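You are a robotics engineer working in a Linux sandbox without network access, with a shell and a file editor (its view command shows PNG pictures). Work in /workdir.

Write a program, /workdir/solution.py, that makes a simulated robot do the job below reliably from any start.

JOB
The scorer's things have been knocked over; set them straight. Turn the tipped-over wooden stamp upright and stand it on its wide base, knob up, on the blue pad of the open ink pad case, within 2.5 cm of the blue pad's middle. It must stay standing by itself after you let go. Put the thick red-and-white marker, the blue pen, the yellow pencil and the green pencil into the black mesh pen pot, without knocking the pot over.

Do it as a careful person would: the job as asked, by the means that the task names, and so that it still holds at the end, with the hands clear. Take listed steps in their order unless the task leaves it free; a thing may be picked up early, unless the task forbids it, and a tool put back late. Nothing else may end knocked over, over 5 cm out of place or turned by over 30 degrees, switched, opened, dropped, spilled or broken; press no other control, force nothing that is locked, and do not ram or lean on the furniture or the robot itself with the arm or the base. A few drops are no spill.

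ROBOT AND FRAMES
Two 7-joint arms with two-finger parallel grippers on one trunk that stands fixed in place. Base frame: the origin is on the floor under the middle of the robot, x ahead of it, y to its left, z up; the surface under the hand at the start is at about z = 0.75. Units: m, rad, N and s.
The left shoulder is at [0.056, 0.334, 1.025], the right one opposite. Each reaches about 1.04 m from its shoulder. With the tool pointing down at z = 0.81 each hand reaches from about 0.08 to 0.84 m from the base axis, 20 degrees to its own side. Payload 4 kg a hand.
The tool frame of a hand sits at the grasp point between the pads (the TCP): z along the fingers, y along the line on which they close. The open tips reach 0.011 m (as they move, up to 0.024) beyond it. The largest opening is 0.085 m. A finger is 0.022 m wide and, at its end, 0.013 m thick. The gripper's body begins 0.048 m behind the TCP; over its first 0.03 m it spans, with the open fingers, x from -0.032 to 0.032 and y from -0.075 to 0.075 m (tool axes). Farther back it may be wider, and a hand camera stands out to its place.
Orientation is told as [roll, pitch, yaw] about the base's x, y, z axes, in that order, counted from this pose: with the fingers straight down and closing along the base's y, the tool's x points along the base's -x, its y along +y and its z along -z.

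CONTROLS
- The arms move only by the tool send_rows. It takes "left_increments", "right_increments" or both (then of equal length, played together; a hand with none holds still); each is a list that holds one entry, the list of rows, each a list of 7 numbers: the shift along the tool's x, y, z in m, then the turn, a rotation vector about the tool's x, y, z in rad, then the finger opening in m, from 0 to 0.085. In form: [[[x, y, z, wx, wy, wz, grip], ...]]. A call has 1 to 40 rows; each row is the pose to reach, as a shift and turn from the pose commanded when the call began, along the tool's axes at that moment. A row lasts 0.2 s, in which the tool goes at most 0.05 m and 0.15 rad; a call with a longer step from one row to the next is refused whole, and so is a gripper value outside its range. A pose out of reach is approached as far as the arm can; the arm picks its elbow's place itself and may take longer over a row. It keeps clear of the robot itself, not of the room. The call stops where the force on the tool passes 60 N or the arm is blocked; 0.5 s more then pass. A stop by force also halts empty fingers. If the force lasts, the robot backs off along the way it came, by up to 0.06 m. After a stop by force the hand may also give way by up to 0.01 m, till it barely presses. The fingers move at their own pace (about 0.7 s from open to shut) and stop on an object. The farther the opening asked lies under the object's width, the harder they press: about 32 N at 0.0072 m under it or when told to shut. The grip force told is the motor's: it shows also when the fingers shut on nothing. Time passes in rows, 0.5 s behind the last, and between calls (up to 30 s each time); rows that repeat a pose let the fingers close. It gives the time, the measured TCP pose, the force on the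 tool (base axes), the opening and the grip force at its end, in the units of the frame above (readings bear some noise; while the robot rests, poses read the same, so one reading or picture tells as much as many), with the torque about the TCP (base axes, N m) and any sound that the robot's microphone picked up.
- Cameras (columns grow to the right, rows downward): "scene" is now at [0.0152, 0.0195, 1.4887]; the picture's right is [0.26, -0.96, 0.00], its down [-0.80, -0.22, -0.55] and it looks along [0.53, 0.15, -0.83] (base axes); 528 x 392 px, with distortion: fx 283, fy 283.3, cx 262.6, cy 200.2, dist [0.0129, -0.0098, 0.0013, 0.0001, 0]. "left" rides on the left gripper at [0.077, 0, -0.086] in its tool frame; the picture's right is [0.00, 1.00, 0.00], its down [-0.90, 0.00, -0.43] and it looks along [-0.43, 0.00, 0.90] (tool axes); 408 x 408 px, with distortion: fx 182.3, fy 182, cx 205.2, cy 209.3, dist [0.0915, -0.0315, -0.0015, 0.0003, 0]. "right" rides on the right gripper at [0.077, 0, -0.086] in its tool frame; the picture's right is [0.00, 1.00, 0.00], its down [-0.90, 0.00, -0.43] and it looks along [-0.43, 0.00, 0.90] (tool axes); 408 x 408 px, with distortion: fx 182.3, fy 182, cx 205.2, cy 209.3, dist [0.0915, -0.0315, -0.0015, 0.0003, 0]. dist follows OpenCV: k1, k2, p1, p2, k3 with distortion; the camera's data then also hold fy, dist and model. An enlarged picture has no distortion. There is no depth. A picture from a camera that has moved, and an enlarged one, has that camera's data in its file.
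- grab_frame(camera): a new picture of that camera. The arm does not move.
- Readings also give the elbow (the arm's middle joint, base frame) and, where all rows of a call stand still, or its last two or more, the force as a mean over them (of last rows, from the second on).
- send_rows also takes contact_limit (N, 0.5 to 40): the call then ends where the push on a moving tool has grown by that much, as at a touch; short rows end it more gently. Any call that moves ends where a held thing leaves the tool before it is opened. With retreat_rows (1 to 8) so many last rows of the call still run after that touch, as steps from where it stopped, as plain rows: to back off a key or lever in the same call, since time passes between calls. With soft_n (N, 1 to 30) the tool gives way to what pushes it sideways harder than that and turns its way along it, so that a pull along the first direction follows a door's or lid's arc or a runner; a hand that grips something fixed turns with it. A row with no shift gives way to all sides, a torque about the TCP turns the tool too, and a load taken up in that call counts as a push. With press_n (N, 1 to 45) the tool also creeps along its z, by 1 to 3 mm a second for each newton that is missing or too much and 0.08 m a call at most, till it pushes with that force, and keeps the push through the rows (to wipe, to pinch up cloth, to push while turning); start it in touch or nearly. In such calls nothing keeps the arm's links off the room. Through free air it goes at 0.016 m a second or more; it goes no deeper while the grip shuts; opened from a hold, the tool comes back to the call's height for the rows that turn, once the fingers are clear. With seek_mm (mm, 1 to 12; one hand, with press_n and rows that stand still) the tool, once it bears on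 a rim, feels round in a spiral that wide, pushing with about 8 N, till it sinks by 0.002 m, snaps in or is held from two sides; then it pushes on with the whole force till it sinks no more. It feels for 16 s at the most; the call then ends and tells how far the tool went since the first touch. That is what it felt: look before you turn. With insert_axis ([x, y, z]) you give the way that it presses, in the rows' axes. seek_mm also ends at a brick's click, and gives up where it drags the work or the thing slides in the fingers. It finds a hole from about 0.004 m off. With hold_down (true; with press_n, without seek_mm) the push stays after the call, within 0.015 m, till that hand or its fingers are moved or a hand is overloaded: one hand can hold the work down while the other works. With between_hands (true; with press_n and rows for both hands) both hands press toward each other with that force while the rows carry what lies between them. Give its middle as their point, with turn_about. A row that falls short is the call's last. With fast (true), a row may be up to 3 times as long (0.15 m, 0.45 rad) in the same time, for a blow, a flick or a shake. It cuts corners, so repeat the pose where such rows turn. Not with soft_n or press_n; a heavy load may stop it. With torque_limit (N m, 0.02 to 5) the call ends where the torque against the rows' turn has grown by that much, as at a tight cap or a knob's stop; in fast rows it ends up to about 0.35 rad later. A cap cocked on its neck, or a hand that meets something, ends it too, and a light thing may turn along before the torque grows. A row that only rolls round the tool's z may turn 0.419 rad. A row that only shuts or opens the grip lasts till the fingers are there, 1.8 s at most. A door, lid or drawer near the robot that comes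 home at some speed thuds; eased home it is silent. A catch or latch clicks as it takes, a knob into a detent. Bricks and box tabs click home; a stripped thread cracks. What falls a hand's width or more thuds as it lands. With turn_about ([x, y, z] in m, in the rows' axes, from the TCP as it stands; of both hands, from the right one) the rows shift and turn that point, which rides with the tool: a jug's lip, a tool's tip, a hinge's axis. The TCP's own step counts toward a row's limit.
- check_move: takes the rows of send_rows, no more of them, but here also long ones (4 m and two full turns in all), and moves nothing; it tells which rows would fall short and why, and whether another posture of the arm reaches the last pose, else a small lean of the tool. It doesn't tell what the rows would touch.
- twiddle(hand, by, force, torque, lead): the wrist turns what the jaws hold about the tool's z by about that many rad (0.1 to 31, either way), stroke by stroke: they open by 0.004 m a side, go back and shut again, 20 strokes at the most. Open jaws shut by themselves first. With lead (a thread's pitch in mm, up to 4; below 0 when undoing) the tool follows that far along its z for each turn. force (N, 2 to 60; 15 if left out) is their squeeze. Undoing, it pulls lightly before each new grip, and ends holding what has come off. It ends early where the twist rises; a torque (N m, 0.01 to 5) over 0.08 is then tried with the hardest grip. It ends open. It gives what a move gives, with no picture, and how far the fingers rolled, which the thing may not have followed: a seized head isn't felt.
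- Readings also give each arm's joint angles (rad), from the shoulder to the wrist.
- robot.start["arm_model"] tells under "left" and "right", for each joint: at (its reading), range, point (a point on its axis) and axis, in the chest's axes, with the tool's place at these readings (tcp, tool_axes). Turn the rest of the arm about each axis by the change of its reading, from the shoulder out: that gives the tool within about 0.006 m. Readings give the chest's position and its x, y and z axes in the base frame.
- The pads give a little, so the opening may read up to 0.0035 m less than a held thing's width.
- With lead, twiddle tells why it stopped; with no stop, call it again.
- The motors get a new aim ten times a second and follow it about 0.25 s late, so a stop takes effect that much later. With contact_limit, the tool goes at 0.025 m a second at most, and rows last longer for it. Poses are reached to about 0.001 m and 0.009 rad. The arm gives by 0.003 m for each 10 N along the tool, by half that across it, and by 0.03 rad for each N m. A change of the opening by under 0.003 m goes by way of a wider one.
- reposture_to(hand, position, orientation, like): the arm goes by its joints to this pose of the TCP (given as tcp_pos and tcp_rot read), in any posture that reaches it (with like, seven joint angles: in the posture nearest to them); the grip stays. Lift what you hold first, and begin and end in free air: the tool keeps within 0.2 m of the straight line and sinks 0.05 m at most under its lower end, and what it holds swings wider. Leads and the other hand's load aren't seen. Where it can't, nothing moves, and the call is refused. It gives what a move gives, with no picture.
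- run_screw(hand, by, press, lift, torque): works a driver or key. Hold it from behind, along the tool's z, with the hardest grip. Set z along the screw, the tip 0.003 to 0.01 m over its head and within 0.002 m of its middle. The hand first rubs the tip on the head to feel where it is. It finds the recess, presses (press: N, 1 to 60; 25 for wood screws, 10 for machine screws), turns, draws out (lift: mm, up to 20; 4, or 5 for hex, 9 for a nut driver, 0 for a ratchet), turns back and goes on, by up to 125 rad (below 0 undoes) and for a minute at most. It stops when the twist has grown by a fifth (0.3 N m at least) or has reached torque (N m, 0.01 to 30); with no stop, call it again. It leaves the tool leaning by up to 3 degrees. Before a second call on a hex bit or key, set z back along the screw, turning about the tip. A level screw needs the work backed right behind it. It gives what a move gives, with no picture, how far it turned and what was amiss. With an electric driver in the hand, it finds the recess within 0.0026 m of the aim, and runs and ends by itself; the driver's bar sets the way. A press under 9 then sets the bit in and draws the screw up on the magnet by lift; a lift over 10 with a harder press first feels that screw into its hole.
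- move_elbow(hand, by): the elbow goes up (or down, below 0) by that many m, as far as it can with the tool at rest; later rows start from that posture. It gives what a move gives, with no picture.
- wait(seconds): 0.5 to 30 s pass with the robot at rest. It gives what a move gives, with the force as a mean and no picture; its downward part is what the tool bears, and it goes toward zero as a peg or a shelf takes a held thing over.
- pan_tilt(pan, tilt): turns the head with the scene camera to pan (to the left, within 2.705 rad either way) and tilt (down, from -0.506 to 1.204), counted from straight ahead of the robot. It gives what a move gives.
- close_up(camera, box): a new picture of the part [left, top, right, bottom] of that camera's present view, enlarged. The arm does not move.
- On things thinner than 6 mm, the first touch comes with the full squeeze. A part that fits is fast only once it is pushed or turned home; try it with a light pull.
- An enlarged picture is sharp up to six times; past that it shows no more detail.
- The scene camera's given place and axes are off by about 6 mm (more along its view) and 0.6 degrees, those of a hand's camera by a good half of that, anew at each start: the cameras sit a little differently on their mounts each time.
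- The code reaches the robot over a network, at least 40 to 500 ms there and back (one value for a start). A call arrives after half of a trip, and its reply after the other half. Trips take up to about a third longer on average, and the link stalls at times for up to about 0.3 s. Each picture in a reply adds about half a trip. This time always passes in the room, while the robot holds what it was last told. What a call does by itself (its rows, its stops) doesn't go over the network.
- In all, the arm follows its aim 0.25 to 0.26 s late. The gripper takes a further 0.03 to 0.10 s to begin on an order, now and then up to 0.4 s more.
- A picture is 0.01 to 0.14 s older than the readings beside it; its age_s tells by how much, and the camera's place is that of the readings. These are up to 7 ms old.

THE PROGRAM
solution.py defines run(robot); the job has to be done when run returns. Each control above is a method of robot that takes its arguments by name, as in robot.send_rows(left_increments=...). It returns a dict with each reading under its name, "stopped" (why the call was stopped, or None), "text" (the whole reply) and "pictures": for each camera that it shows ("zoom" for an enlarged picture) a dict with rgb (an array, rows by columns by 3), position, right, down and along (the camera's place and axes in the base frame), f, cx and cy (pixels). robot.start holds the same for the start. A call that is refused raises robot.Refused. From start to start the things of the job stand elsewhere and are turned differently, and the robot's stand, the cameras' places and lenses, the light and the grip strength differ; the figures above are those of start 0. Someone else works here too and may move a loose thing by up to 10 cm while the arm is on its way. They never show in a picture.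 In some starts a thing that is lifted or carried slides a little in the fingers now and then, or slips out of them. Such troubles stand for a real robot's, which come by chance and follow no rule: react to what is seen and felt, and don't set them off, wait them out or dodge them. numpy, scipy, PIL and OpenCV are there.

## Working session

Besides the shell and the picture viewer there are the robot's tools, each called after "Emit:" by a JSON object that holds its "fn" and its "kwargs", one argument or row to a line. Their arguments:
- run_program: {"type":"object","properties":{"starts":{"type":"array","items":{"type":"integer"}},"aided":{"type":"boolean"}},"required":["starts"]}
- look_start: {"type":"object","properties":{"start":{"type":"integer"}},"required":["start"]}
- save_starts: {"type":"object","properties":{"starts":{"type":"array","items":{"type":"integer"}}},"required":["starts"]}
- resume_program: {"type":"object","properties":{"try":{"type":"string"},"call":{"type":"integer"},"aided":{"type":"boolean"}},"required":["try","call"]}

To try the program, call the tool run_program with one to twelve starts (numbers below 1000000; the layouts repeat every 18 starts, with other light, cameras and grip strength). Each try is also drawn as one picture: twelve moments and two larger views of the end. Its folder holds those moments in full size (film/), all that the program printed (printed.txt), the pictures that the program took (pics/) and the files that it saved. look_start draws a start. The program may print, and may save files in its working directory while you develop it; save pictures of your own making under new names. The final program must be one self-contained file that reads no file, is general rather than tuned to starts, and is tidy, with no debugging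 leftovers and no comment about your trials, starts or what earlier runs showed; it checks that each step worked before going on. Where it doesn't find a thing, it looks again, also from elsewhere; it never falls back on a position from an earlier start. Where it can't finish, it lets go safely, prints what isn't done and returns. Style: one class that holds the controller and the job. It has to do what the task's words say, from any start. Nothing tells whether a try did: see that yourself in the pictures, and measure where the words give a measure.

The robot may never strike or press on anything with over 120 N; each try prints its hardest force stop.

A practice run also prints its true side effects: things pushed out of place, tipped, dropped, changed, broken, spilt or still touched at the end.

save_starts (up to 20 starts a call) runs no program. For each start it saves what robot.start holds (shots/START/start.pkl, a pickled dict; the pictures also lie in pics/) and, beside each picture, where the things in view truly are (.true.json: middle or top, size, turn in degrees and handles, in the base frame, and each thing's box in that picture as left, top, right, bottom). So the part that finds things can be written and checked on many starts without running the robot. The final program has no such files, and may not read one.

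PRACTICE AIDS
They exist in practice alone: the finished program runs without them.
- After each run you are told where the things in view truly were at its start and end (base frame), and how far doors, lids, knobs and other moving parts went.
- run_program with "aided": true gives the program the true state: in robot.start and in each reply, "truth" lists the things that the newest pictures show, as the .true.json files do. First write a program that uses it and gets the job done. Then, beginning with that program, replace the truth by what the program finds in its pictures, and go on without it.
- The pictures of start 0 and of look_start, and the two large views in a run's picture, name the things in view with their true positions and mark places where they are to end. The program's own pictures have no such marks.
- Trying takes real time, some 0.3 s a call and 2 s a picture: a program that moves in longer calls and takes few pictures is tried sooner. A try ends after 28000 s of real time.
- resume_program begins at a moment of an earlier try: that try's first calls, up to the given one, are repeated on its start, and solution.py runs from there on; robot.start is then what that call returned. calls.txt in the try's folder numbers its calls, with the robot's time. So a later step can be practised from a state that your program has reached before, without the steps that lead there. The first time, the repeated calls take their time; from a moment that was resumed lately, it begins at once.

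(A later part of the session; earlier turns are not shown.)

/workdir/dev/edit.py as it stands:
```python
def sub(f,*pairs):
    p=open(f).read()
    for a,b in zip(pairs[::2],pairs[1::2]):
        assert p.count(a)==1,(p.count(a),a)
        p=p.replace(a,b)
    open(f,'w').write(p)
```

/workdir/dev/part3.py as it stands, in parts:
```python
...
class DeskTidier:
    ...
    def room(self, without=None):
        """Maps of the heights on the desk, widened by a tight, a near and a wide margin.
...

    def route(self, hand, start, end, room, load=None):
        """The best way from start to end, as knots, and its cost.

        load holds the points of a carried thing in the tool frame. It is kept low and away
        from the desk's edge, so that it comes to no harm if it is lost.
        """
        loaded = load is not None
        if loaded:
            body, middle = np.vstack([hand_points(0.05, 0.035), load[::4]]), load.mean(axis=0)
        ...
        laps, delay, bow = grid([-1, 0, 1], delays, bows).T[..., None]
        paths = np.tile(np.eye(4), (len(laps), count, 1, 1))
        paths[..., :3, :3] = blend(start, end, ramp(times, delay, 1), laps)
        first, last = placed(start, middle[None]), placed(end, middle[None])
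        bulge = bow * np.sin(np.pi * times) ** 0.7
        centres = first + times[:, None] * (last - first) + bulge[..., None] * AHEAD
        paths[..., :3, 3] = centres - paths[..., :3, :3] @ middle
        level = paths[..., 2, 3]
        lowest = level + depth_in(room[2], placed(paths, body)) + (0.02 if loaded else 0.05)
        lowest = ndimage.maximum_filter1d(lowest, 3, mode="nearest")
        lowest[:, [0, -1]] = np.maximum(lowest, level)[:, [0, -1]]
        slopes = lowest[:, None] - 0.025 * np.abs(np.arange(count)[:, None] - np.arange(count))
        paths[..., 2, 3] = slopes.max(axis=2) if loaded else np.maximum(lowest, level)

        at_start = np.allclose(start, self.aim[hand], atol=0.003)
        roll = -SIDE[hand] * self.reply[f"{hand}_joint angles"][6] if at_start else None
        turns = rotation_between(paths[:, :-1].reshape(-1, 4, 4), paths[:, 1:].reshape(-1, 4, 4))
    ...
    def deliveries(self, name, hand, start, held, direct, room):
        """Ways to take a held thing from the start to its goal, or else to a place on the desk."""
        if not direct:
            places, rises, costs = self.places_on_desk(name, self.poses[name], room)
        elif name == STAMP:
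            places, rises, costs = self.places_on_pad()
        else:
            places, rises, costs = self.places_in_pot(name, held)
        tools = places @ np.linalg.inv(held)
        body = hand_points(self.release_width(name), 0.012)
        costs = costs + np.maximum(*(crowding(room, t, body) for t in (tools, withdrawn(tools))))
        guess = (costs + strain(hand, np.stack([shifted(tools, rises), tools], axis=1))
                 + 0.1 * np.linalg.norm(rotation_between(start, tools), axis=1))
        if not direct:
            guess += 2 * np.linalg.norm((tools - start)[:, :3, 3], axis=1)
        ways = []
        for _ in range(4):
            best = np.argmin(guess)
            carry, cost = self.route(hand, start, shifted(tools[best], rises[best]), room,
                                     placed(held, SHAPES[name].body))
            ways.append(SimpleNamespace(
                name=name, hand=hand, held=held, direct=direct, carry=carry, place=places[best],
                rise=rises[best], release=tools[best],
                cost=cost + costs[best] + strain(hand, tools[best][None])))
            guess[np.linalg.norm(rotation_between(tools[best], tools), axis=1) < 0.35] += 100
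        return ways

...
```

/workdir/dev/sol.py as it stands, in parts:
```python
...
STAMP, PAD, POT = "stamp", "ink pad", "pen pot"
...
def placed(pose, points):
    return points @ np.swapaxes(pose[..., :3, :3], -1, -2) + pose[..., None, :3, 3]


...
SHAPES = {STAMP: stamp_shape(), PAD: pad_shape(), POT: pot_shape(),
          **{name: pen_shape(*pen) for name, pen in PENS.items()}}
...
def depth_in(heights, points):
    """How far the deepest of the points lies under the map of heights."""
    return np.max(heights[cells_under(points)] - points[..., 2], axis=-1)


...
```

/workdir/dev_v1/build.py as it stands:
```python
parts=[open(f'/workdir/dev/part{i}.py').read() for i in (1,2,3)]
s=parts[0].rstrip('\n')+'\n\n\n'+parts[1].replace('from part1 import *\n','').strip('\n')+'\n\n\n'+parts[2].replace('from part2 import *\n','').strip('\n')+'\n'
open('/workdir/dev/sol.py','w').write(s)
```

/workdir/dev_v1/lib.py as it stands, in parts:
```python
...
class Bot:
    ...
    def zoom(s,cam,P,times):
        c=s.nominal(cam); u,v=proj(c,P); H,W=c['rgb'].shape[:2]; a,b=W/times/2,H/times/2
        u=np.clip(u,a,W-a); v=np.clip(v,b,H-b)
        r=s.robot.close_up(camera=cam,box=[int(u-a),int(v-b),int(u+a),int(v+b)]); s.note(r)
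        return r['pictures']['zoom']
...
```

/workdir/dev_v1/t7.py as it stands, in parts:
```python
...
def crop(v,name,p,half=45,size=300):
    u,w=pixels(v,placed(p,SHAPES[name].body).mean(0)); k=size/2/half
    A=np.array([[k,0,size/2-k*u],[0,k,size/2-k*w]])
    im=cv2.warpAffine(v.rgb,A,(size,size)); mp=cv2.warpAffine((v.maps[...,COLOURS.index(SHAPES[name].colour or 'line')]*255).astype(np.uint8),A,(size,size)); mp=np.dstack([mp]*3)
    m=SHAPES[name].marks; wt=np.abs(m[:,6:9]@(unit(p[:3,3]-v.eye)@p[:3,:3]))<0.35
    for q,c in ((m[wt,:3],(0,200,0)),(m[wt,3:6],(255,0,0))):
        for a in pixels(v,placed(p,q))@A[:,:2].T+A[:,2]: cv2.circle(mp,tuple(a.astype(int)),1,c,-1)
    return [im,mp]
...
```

```bash
cd /workdir/dev; python3 - <<'EOF'
from edit import sub
sub('part3.py',
'''    def route(self, hand, start, end, room, load=None):''', '''    def route(self, hand, start, end, room, load=None, clearance=0.05):''',
'''depth_in(room[2], placed(paths, body)) + (0.02 if loaded else 0.05)''', '''depth_in(room[2], placed(paths, body)) + clearance''',
'''        ways = []
        for _ in range(4):''', '''        # A lost stamp has to fall clear of the fingers, or they would drag it along.
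        ways, clearance = [], 0.035 if name == STAMP else 0.02
        for _ in range(4):''',
'''                                     placed(held, SHAPES[name].body))''', '''                                     placed(held, SHAPES[name].body), clearance)''')
EOF
cd ..; python3 dev/build.py; awk 'length>100' dev/sol.py; diff dev/sol_v4.py dev/sol.py; cp dev/sol.py solution.py; cp dev/sol.py dev/sol_v5.py
```

```text
781c781
<     def route(self, hand, start, end, room, load=None):
---
>     def route(self, hand, start, end, room, load=None, clearance=0.05):
803c803
<         lowest = level + depth_in(room[2], placed(paths, body)) + (0.02 if loaded else 0.05)
---
>         lowest = level + depth_in(room[2], placed(paths, body)) + clearance
1022c1022,1023
<         ways = []
---
>         # A lost stamp has to fall clear of the fingers, or they would drag it along.
>         ways, clearance = [], 0.035 if name == STAMP else 0.02
1026c1027
<                                      placed(held, SHAPES[name].body))
---
>                                      placed(held, SHAPES[name].body), clearance)
```

Emit:
{"fn": "run_program", "kwargs": {
  "starts": [516,517,518,519,520,521,522,523,524,525,526,527]
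}}

```text
start 516: the program ran to its end; ended at 512 s after 222 calls; force stops 0; side effects: none; picture: runs/027_start516/film.png
truly, at the start (base frame, m): rubber stamp middle [0.586, 0.177, 0.766], turned 11.0 degrees; ink pad top [0.541, 0.079, 0.764], turned -108.0 degrees; marker pen middle [0.598, 0.617, 0.759], turned -2.0 degrees; pen pot middle [0.531, -0.174, 0.799], turned 35.0 degrees; pen middle [0.481, 0.315, 0.755], turned 109.0 degrees; pencil middle [0.654, -0.306, 0.754], turned -18.0 degrees; pencil middle [0.505, -0.35, 0.754], turned -90.0 degrees; dial middle [0.585, 0.25, 0.798], turned to 0.0 degrees (shut 0.0, open 355.0); camera shutter middle [0.823, 0.141, 1.225], slid to 0.022 (shut 0.0, open 0.022); kitchen timer middle [0.585, 0.25, 0.767], turned -90.0 degrees
truly, at the end (base frame, m): rubber stamp middle [0.537, 0.078, 0.803], turned 73.0 degrees; ink pad top [0.541, 0.079, 0.764], turned -108.0 degrees; marker pen middle [0.539, -0.171, 0.821], turned -65.0 degrees; pen pot middle [0.531, -0.174, 0.799], turned 35.0 degrees; pen middle [0.528, -0.161, 0.814], turned 43.0 degrees; pencil middle [0.518, -0.163, 0.825], turned -64.0 degrees; pencil middle [0.516, -0.187, 0.828], turned -174.0 degrees
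truly, parts that move: dial turns from 0 (shut) to 355 (open) degrees: 0 at the start, 0 to 0 on the way, 0 at the end; camera shutter slides from 0 (shut) to 22 (open) mm: 22 at the start, 22 to 22 on the way, 22 at the end; hint key slides from 0 (shut) to 2 (open) mm: -0 at the start, -0 to -0 on the way, -0 at the end; read key slides from 0 (shut) to 2 (open) mm: -0 at the start, -0 to -0 on the way, -0 at the end; new key slides from 0 (shut) to 2 (open) mm: -0 at the start, -0 to -0 on the way, -0 at the end; save key slides from 0 (shut) to 2 (open) mm: -0 at the start, -0 to -0 on the way, -0 at the end; level dial turns from 0 (shut) to 70 (open) degrees: 0 at the start, 0 to 0 on the way, 0 at the end
The marker has slipped out of the fingers.
The marker has slipped out of the fingers.
The blue pen has slipped out of the fingers.
All is in its place.

start 517: the program ran to its end; ended at 441 s after 157 calls; force stops 0; side effects: none; picture: runs/027_start517/film.png
truly, at the start (base frame, m): rubber stamp middle [0.6, 0.16, 0.766], turned 20.0 degrees; ink pad top [0.496, 0.012, 0.764], turned -174.0 degrees; marker pen middle [0.446, 0.483, 0.759], turned 106.0 degrees; pen pot middle [0.579, -0.358, 0.799], turned -119.0 degrees; pen middle [0.502, 0.256, 0.755], turned -113.0 degrees; pencil middle [0.666, -0.194, 0.754], turned 91.0 degrees; pencil middle [0.434, -0.366, 0.754], turned -86.0 degrees; dial middle [0.585, 0.251, 0.798], turned to 0.0 degrees (shut 0.0, open 355.0); ink pad middle [0.5, -0.024, 0.758], turned -174.0 degrees; kitchen timer middle [0.585, 0.251, 0.767], turned -91.0 degrees
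truly, at the end (base frame, m): rubber stamp middle [0.497, 0.014, 0.803], turned -176.0 degrees; ink pad top [0.496, 0.012, 0.764], turned -174.0 degrees; marker pen middle [0.586, -0.356, 0.821], turned -77.0 degrees; pen pot middle [0.579, -0.358, 0.799], turned -119.0 degrees; pen middle [0.579, -0.37, 0.813], turned -36.0 degrees; pencil middle [0.566, -0.371, 0.825], turned 76.0 degrees; pencil middle [0.565, -0.341, 0.828], turned 173.0 degrees
truly, parts that move: dial turns from 0 (shut) to 355 (open) degrees: 0 at the start, 0 to 0 on the way, 0 at the end; read key slides from 0 (shut) to 2 (open) mm: -0 at the start, -0 to -0 on the way, -0 at the end; hint key slides from 0 (shut) to 2 (open) mm: -0 at the start, -0 to -0 on the way, -0 at the end; level dial turns from 0 (shut) to 70 (open) degrees: 0 at the start, 0 to 0 on the way, 0 at the end; save key slides from 0 (shut) to 2 (open) mm: -0 at the start, -0 to -0 on the way, -0 at the end; new key slides from 0 (shut) to 2 (open) mm: -0 at the start, -0 to -0 on the way, -0 at the end
All is in its place.

start 518: the program ran to its end; ended at 540 s after 200 calls; force stops 0; side effects: none; picture: runs/027_start518/film.png
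truly, at the start (base frame, m): rubber stamp middle [0.599, 0.22, 0.766], turned 29.0 degrees; ink pad top [0.559, 0.073, 0.764], turned -8.0 degrees; marker pen middle [0.484, 0.489, 0.759], turned 14.0 degrees; pen pot middle [0.688, -0.183, 0.799], turned 154.0 degrees; pen middle [0.461, 0.609, 0.755], turned 100.0 degrees; pencil middle [0.55, -0.137, 0.754], turned 105.0 degrees; pencil middle [0.554, -0.289, 0.754], turned 163.0 degrees; dial middle [0.585, 0.301, 0.798], turned to 0.0 degrees (shut 0.0, open 355.0); kitchen timer middle [0.585, 0.301, 0.767], turned -89.0 degrees; ink pad middle [0.563, 0.109, 0.758], turned -8.0 degrees; top brick middle [0.775, 0.214, 0.787], turned -92.0 degrees; middle brick middle [0.775, 0.214, 0.777], turned -92.0 degrees; lower brick middle [0.775, 0.214, 0.768], turned -92.0 degrees; block middle [0.767, 0.214, 0.758], turned -92.0 degrees; disc middle [0.778, 0.274, 0.756], turned -40.0 degrees
truly, at the end (base frame, m): rubber stamp middle [0.559, 0.071, 0.803], turned -8.0 degrees; ink pad top [0.559, 0.073, 0.764], turned -8.0 degrees; marker pen middle [0.687, -0.163, 0.821], turned 113.0 degrees; pen pot middle [0.688, -0.183, 0.799], turned 154.0 degrees; pen middle [0.678, -0.181, 0.813], turned -70.0 degrees; pencil middle [0.674, -0.192, 0.826], turned -166.0 degrees; pencil middle [0.674, -0.202, 0.829], turned -173.0 degrees
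truly, parts that move: dial turns from 0 (shut) to 355 (open) degrees: 0 at the start, 0 to 0 on the way, 0 at the end; read key slides from 0 (shut) to 2 (open) mm: -0 at the start, -0 to -0 on the way, -0 at the end; hint key slides from 0 (shut) to 2 (open) mm: -0 at the start, -0 to -0 on the way, -0 at the end; new key slides from 0 (shut) to 2 (open) mm: -0 at the start, -0 to -0 on the way, -0 at the end; save key slides from 0 (shut) to 2 (open) mm: -0 at the start, -0 to -0 on the way, -0 at the end; level dial turns from 0 (shut) to 70 (open) degrees: 0 at the start, 0 to 0 on the way, 0 at the end; kitchen scale tare button slides from 0 (shut) to 2 (open) mm: -0 at the start, -0 to -0 on the way, -0 at the end; camera shutter slides from 0 (shut) to 22 (open) mm: 22 at the start, 22 to 22 on the way, 22 at the end
The yellow pencil has slipped out of the fingers.
The yellow pencil has slipped out of the fingers.
All is in its place.

start 519: the program ran to its end; ended at 459 s after 185 calls; force stops 0; side effects: none; picture: runs/027_start519/film.png
truly, at the start (base frame, m): rubber stamp middle [0.601, 0.155, 0.769], turned 53.0 degrees; ink pad top [0.595, 0.063, 0.765], turned -37.0 degrees; marker pen middle [0.599, 0.473, 0.759], turned -66.0 degrees; pen pot middle [0.652, -0.224, 0.799], turned 7.0 degrees; pen middle [0.538, 0.66, 0.755], turned -153.0 degrees; pencil middle [0.61, -0.322, 0.754], turned 5.0 degrees; pencil middle [0.439, -0.109, 0.754], turned 87.0 degrees; dial middle [0.585, 0.25, 0.798], turned to -0.0 degrees (shut 0.0, open 355.0); kitchen timer middle [0.585, 0.25, 0.767], turned -90.0 degrees
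truly, at the end (base frame, m): rubber stamp middle [0.593, 0.062, 0.804], turned 151.0 degrees; ink pad top [0.595, 0.063, 0.765], turned -37.0 degrees; marker pen middle [0.654, -0.234, 0.822], turned 133.0 degrees; pen pot middle [0.652, -0.224, 0.799], turned 7.0 degrees; pen middle [0.661, -0.224, 0.814], turned -53.0 degrees; pencil middle [0.66, -0.211, 0.825], turned -140.0 degrees; pencil middle [0.642, -0.243, 0.828], turned 111.0 degrees
truly, parts that move: dial turns from 0 (shut) to 355 (open) degrees: -0 at the start, -0 to -0 on the way, -0 at the end; read key slides from 0 (shut) to 2 (open) mm: -0 at the start, -0 to -0 on the way, -0 at the end; hint key slides from 0 (shut) to 2 (open) mm: -0 at the start, -0 to -0 on the way, -0 at the end; new key slides from 0 (shut) to 2 (open) mm: -0 at the start, -0 to -0 on the way, -0 at the end; save key slides from 0 (shut) to 2 (open) mm: -0 at the start, -0 to -0 on the way, -0 at the end; level dial turns from 0 (shut) to 70 (open) degrees: 0 at the start, 0 to 0 on the way, 0 at the end
The marker has slipped out of the fingers.
The yellow pencil has slipped out of the fingers.
All is in its place.

start 520: the program ran to its end; ended at 366 s after 144 calls; force stops 0; side effects: none; picture: runs/027_start520/film.png
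truly, at the start (base frame, m): rubber stamp middle [0.65, 0.16, 0.766], turned 20.0 degrees; ink pad top [0.599, 0.006, 0.764], turned 161.0 degrees; marker pen middle [0.691, 0.608, 0.759], turned -36.0 degrees; pen pot middle [0.677, -0.182, 0.799], turned 172.0 degrees; pen middle [0.525, 0.585, 0.755], turned -93.0 degrees; pencil middle [0.623, -0.349, 0.754], turned -71.0 degrees; pencil middle [0.519, -0.311, 0.754], turned -50.0 degrees; dial middle [0.635, 0.251, 0.798], turned to 0.0 degrees (shut 0.0, open 355.0); kitchen timer middle [0.635, 0.251, 0.767], turned -91.0 degrees; ink pad middle [0.587, -0.028, 0.758], turned 161.0 degrees; top brick middle [0.825, 0.164, 0.787], turned -92.0 degrees; middle brick middle [0.825, 0.164, 0.777], turned -92.0 degrees; disc middle [0.828, 0.224, 0.756], turned -40.0 degrees; lower brick middle [0.825, 0.164, 0.768], turned -92.0 degrees
truly, at the end (base frame, m): rubber stamp middle [0.599, 0.007, 0.803], turned -18.0 degrees; ink pad top [0.599, 0.006, 0.764], turned 161.0 degrees; marker pen middle [0.671, -0.163, 0.821], turned -71.0 degrees; pen pot middle [0.677, -0.182, 0.799], turned 172.0 degrees; pen middle [0.665, -0.183, 0.813], turned 126.0 degrees; pencil middle [0.669, -0.197, 0.826], turned -132.0 degrees; pencil middle [0.685, -0.164, 0.826], turned -74.0 degrees
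truly, parts that move: dial turns from 0 (shut) to 355 (open) degrees: 0 at the start, 0 to 0 on the way, 0 at the end; read key slides from 0 (shut) to 2 (open) mm: -0 at the start, -0 to -0 on the way, -0 at the end; hint key slides from 0 (shut) to 2 (open) mm: -0 at the start, -0 to -0 on the way, -0 at the end; new key slides from 0 (shut) to 2 (open) mm: -0 at the start, -0 to -0 on the way, -0 at the end; save key slides from 0 (shut) to 2 (open) mm: -0 at the start, -0 to -0 on the way, -0 at the end; level dial turns from 0 (shut) to 70 (open) degrees: 0 at the start, 0 to 0 on the way, 0 at the end; kitchen scale tare button slides from 0 (shut) to 2 (open) mm: -0 at the start, -0 to -0 on the way, -0 at the end
All is in its place.

start 521: the program ran to its end; ended at 467 s after 177 calls; force stops 0; side effects: none; picture: runs/027_start521/film.png
truly, at the start (base frame, m): rubber stamp middle [0.621, 0.119, 0.766], turned 55.0 degrees; ink pad top [0.545, 0.058, 0.764], turned 73.0 degrees; marker pen middle [0.456, 0.337, 0.759], turned 109.0 degrees; pen pot middle [0.516, -0.214, 0.799], turned -134.0 degrees; pen middle [0.528, 0.592, 0.755], turned 44.0 degrees; pencil middle [0.61, -0.418, 0.754], turned 74.0 degrees; pencil middle [0.457, -0.385, 0.754], turned 118.0 degrees; dial middle [0.585, 0.2, 0.798], turned to -0.0 degrees (shut 0.0, open 355.0); kitchen timer middle [0.585, 0.2, 0.767], turned -90.0 degrees; ink pad middle [0.51, 0.069, 0.758], turned 73.0 degrees
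truly, at the end (base frame, m): rubber stamp middle [0.548, 0.056, 0.803], turned 39.0 degrees; ink pad top [0.545, 0.058, 0.764], turned 73.0 degrees; marker pen middle [0.517, -0.219, 0.822], turned -58.0 degrees; pen pot middle [0.516, -0.214, 0.799], turned -134.0 degrees; pen middle [0.53, -0.221, 0.815], turned 81.0 degrees; pencil middle [0.505, -0.231, 0.826], turned 97.0 degrees; pencil middle [0.532, -0.191, 0.837], turned -129.0 degrees
truly, parts that move: dial turns from 0 (shut) to 355 (open) degrees: -0 at the start, -0 to -0 on the way, -0 at the end; read key slides from 0 (shut) to 2 (open) mm: -0 at the start, -0 to -0 on the way, -0 at the end; hint key slides from 0 (shut) to 2 (open) mm: -0 at the start, -0 to -0 on the way, -0 at the end; new key slides from 0 (shut) to 2 (open) mm: -0 at the start, -0 to -0 on the way, -0 at the end; save key slides from 0 (shut) to 2 (open) mm: -0 at the start, -0 to -0 on the way, -0 at the end; level dial turns from 0 (shut) to 70 (open) degrees: 0 at the start, 0 to 0 on the way, 0 at the end
The blue pen has slipped out of the fingers.
All is in its place.

start 522: the program ran to its end; ended at 398 s after 132 calls; force stops 0; side effects: none; picture: runs/027_start522/film.png
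truly, at the start (base frame, m): rubber stamp middle [0.546, 0.219, 0.766], turned 9.0 degrees; ink pad top [0.499, 0.173, 0.764], turned 100.0 degrees; marker pen middle [0.609, 0.703, 0.759], turned -171.0 degrees; pen pot middle [0.5, -0.107, 0.799], turned 94.0 degrees; pen middle [0.43, 0.348, 0.755], turned 80.0 degrees; pencil middle [0.532, -0.298, 0.754], turned -165.0 degrees; pencil middle [0.401, -0.142, 0.754], turned 115.0 degrees; dial middle [0.535, 0.301, 0.798], turned to 0.0 degrees (shut 0.0, open 355.0); kitchen timer middle [0.535, 0.301, 0.767], turned -91.0 degrees; ink pad middle [0.463, 0.167, 0.758], turned 100.0 degrees
truly, at the end (base frame, m): rubber stamp middle [0.497, 0.179, 0.803], turned 124.0 degrees; ink pad top [0.499, 0.173, 0.764], turned 100.0 degrees; marker pen middle [0.516, -0.109, 0.82], turned 10.0 degrees; pen pot middle [0.5, -0.107, 0.799], turned 94.0 degrees; pen middle [0.489, -0.11, 0.813], turned 74.0 degrees; pencil middle [0.486, -0.095, 0.826], turned 168.0 degrees; pencil middle [0.499, -0.095, 0.829], turned 82.0 degrees
truly, parts that move: dial turns from 0 (shut) to 355 (open) degrees: 0 at the start, 0 to 0 on the way, 0 at the end; read key slides from 0 (shut) to 2 (open) mm: -0 at the start, -0 to -0 on the way, -0 at the end; hint key slides from 0 (shut) to 2 (open) mm: -0 at the start, -0 to -0 on the way, -0 at the end; new key slides from 0 (shut) to 2 (open) mm: -0 at the start, -0 to -0 on the way, -0 at the end; save key slides from 0 (shut) to 2 (open) mm: -0 at the start, -0 to -0 on the way, -0 at the end; level dial turns from 0 (shut) to 70 (open) degrees: 0 at the start, 0 to 0 on the way, 0 at the end; kitchen scale tare button slides from 0 (shut) to 2 (open) mm: -0 at the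 start, -0 to -0 on the way, -0 at the end
All is in its place.

start 523: the program ran to its end; ended at 327 s after 124 calls; force stops 0; side effects: none; picture: runs/027_start523/film.png
truly, at the start (base frame, m): rubber stamp middle [0.6, 0.16, 0.766], turned 20.0 degrees; ink pad top [0.515, 0.127, 0.764], turned -176.0 degrees; marker pen middle [0.495, 0.443, 0.759], turned -113.0 degrees; pen pot middle [0.642, -0.192, 0.799], turned -30.0 degrees; pen middle [0.634, 0.638, 0.755], turned -46.0 degrees; pencil middle [0.648, -0.3, 0.754], turned -13.0 degrees; pencil middle [0.541, -0.355, 0.754], turned 89.0 degrees; dial middle [0.585, 0.251, 0.798], turned to 0.0 degrees (shut 0.0, open 355.0); ink pad middle [0.517, 0.091, 0.758], turned -176.0 degrees; kitchen timer middle [0.585, 0.251, 0.767], turned -91.0 degrees; camera shutter middle [0.823, 0.141, 1.225], slid to 0.022 (shut 0.0, open 0.022)
truly, at the end (base frame, m): rubber stamp middle [0.514, 0.131, 0.803], turned -178.0 degrees; ink pad top [0.515, 0.127, 0.764], turned -176.0 degrees; marker pen middle [0.631, -0.206, 0.819], turned -111.0 degrees; pen pot middle [0.642, -0.192, 0.799], turned -30.0 degrees; pen middle [0.643, -0.185, 0.813], turned -53.0 degrees; pencil middle [0.646, -0.172, 0.827], turned -56.0 degrees; pencil middle [0.663, -0.186, 0.827], turned -117.0 degrees
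truly, parts that move: dial turns from 0 (shut) to 355 (open) degrees: 0 at the start, 0 to 0 on the way, 0 at the end; camera shutter slides from 0 (shut) to 22 (open) mm: 22 at the start, 22 to 22 on the way, 22 at the end; hint key slides from 0 (shut) to 2 (open) mm: -0 at the start, -0 to -0 on the way, -0 at the end; new key slides from 0 (shut) to 2 (open) mm: -0 at the start, -0 to -0 on the way, -0 at the end; read key slides from 0 (shut) to 2 (open) mm: -0 at the start, -0 to -0 on the way, -0 at the end; save key slides from 0 (shut) to 2 (open) mm: -0 at the start, -0 to -0 on the way, -0 at the end; level dial turns from 0 (shut) to 70 (open) degrees: 0 at the start, 0 to 0 on the way, 0 at the end
All is in its place.

start 524: the program ran to its end; ended at 310 s after 119 calls; force stops 0; side effects: none; picture: runs/027_start524/film.png
truly, at the start (base frame, m): rubber stamp middle [0.6, 0.218, 0.769], turned 29.0 degrees; ink pad top [0.641, 0.123, 0.766], turned 24.0 degrees; marker pen middle [0.54, 0.689, 0.759], turned 130.0 degrees; pen pot middle [0.533, -0.095, 0.799], turned 71.0 degrees; pen middle [0.604, 0.492, 0.755], turned 10.0 degrees; pencil middle [0.622, -0.26, 0.754], turned 34.0 degrees; pencil middle [0.432, -0.18, 0.754], turned -96.0 degrees; dial middle [0.585, 0.3, 0.798], turned to 0.0 degrees (shut 0.0, open 355.0); kitchen timer middle [0.585, 0.3, 0.767], turned -90.0 degrees; camera shutter middle [0.823, 0.191, 1.225], slid to 0.022 (shut 0.0, open 0.022); ink pad middle [0.626, 0.156, 0.76], turned 24.0 degrees
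truly, at the end (base frame, m): rubber stamp middle [0.641, 0.124, 0.805], turned 41.0 degrees; ink pad top [0.64, 0.123, 0.766], turned 24.0 degrees; marker pen middle [0.534, -0.094, 0.822], turned -140.0 degrees; pen pot middle [0.533, -0.095, 0.799], turned 71.0 degrees; pen middle [0.549, -0.097, 0.815], turned 100.0 degrees; pencil middle [0.532, -0.113, 0.826], turned 118.0 degrees; pencil middle [0.517, -0.105, 0.827], turned -117.0 degrees
truly, parts that move: dial turns from 0 (shut) to 355 (open) degrees: 0 at the start, 0 to 0 on the way, 0 at the end; camera shutter slides from 0 (shut) to 22 (open) mm: 22 at the start, 22 to 22 on the way, 22 at the end; read key slides from 0 (shut) to 2 (open) mm: -0 at the start, -0 to -0 on the way, -0 at the end; hint key slides from 0 (shut) to 2 (open) mm: -0 at the start, -0 to -0 on the way, -0 at the end; new key slides from 0 (shut) to 2 (open) mm: -0 at the start, -0 to -0 on the way, -0 at the end; save key slides from 0 (shut) to 2 (open) mm: -0 at the start, -0 to -0 on the way, -0 at the end; level dial turns from 0 (shut) to 70 (open) degrees: 0 at the start, 0 to 0 on the way, 0 at the end
All is in its place.

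start 525: the program ran to its end; ended at 451 s after 145 calls; force stops 0; side effects: none; picture: runs/027_start525/film.png
truly, at the start (base frame, m): rubber stamp middle [0.651, 0.214, 0.766], turned 22.0 degrees; ink pad top [0.692, 0.112, 0.764], turned 83.0 degrees; marker pen middle [0.518, 0.589, 0.759], turned -45.0 degrees; pen pot middle [0.7, -0.073, 0.799], turned -5.0 degrees; pen middle [0.635, 0.694, 0.755], turned 122.0 degrees; pencil middle [0.627, -0.246, 0.754], turned -57.0 degrees; pencil middle [0.532, -0.115, 0.754], turned -73.0 degrees; dial middle [0.635, 0.301, 0.798], turned to 0.0 degrees (shut 0.0, open 355.0); kitchen timer middle [0.635, 0.301, 0.767], turned -91.0 degrees
truly, at the end (base frame, m): rubber stamp middle [0.688, 0.113, 0.803], turned 83.0 degrees; ink pad top [0.691, 0.112, 0.764], turned 83.0 degrees; marker pen middle [0.706, -0.07, 0.822], turned 177.0 degrees; pen pot middle [0.7, -0.073, 0.799], turned -5.0 degrees; pen middle [0.693, -0.063, 0.814], turned 66.0 degrees; pencil middle [0.71, -0.092, 0.828], turned 72.0 degrees
truly, parts that move: dial turns from 0 (shut) to 355 (open) degrees: 0 at the start, 0 to 0 on the way, 0 at the end; camera shutter slides from 0 (shut) to 22 (open) mm: 22 at the start, 22 to 22 on the way, 22 at the end; level dial turns from 0 (shut) to 70 (open) degrees: 0 at the start, 0 to 0 on the way, 0 at the end; read key slides from 0 (shut) to 2 (open) mm: -0 at the start, -0 to -0 on the way, -0 at the end; hint key slides from 0 (shut) to 2 (open) mm: -0 at the start, -0 to -0 on the way, -0 at the end; new key slides from 0 (shut) to 2 (open) mm: -0 at the start, -0 to -0 on the way, -0 at the end; save key slides from 0 (shut) to 2 (open) mm: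 -0 at the start, -0 to -0 on the way, -0 at the end
All is in its place.

start 526: the program ran to its end; ended at 391 s after 144 calls; force stops 0; side effects: none; picture: runs/027_start526/film.png
truly, at the start (base frame, m): rubber stamp middle [0.65, 0.16, 0.766], turned 20.0 degrees; ink pad top [0.695, 0.038, 0.766], turned 62.0 degrees; marker pen middle [0.646, 0.624, 0.759], turned -15.0 degrees; pen pot middle [0.556, -0.147, 0.799], turned -136.0 degrees; pen middle [0.626, 0.387, 0.755], turned -17.0 degrees; pencil middle [0.73, -0.194, 0.754], turned -84.0 degrees; pencil middle [0.559, -0.321, 0.754], turned 175.0 degrees; dial middle [0.635, 0.251, 0.798], turned to 0.0 degrees (shut 0.0, open 355.0); kitchen timer middle [0.635, 0.251, 0.767], turned -91.0 degrees; ink pad middle [0.663, 0.056, 0.76], turned 62.0 degrees
truly, at the end (base frame, m): rubber stamp middle [0.696, 0.041, 0.805], turned 61.0 degrees; ink pad top [0.695, 0.038, 0.766], turned 62.0 degrees; marker pen middle [0.547, -0.144, 0.822], turned -56.0 degrees; pen pot middle [0.556, -0.147, 0.799], turned -136.0 degrees; pen middle [0.56, -0.123, 0.823], turned -77.0 degrees; pencil middle [0.547, -0.16, 0.825], turned 46.0 degrees; pencil middle [0.553, -0.167, 0.828], turned -138.0 degrees
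truly, parts that move: dial turns from 0 (shut) to 355 (open) degrees: 0 at the start, 0 to 0 on the way, 0 at the end; read key slides from 0 (shut) to 2 (open) mm: -0 at the start, -0 to -0 on the way, -0 at the end; hint key slides from 0 (shut) to 2 (open) mm: -0 at the start, -0 to -0 on the way, -0 at the end; new key slides from 0 (shut) to 2 (open) mm: -0 at the start, -0 to -0 on the way, -0 at the end; save key slides from 0 (shut) to 2 (open) mm: -0 at the start, -0 to -0 on the way, -0 at the end; level dial turns from 0 (shut) to 70 (open) degrees: 0 at the start, 0 to 0 on the way, 0 at the end
All is in its place.

start 527: the program ran to its end; ended at 422 s after 140 calls; force stops 0; side effects: none; picture: runs/027_start527/film.png
truly, at the start (base frame, m): rubber stamp middle [0.65, 0.11, 0.766], turned 20.0 degrees; ink pad top [0.702, -0.008, 0.766], turned 69.0 degrees; marker pen middle [0.546, 0.448, 0.759], turned 120.0 degrees; pen pot middle [0.593, -0.268, 0.799], turned -4.0 degrees; pen middle [0.702, 0.505, 0.756], turned -173.0 degrees; pencil middle [0.5, -0.322, 0.754], turned 99.0 degrees; pencil middle [0.653, -0.427, 0.754], turned 166.0 degrees; dial middle [0.635, 0.201, 0.798], turned to 0.0 degrees (shut 0.0, open 355.0)
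truly, at the end (base frame, m): rubber stamp middle [0.705, -0.015, 0.805], turned 65.0 degrees; ink pad top [0.702, -0.009, 0.766], turned 69.0 degrees; marker pen middle [0.592, -0.288, 0.821], turned -96.0 degrees; pen pot middle [0.593, -0.268, 0.799], turned -4.0 degrees; pen middle [0.589, -0.273, 0.813], turned -121.0 degrees; pencil middle [0.608, -0.254, 0.827], turned -177.0 degrees; pencil middle [0.607, -0.296, 0.838], turned -108.0 degrees
truly, parts that move: dial turns from 0 (shut) to 355 (open) degrees: 0 at the start, 0 to 0 on the way, 0 at the end; camera shutter slides from 0 (shut) to 22 (open) mm: 22 at the start, 22 to 22 on the way, 22 at the end; read key slides from 0 (shut) to 2 (open) mm: -0 at the start, -0 to -0 on the way, -0 at the end; hint key slides from 0 (shut) to 2 (open) mm: -0 at the start, -0 to -0 on the way, -0 at the end; level dial turns from 0 (shut) to 70 (open) degrees: 0 at the start, 0 to 0 on the way, 0 at the end; new key slides from 0 (shut) to 2 (open) mm: -0 at the start, -0 to -0 on the way, -0 at the end; save key slides from 0 (shut) to 2 (open) mm: -0 at the start, -0 to -0 on the way, -0 at the end
All is in its place.
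```

```bash
cd /workdir; cat > dev/fin.py <<'EOF'
import glob,sys
from PIL import Image, ImageDraw
rs=sorted(glob.glob('/workdir/runs/'+sys.argv[1]+'_start*')); W=330
im=Image.new('RGB',(4*W,((len(rs)+3)//4)*W))
for i,r in enumerate(rs):
    f=sorted(glob.glob(r+'/pics/*zoom.png'))[int(sys.argv[2])]
    p=Image.open(f).convert('RGB'); w=p.size[0]; p=p.crop((w*.15,w*.05,w*.85,w*.75)).resize((W,W)); ImageDraw.Draw(p).text((4,4),r[-3:],fill='yellow'); im.paste(p,((i%4)*W,(i//4)*W))
im.save('/workdir/dev/m.png')
EOF
python3 dev/fin.py 027 -2
```

```text
(no output)
```

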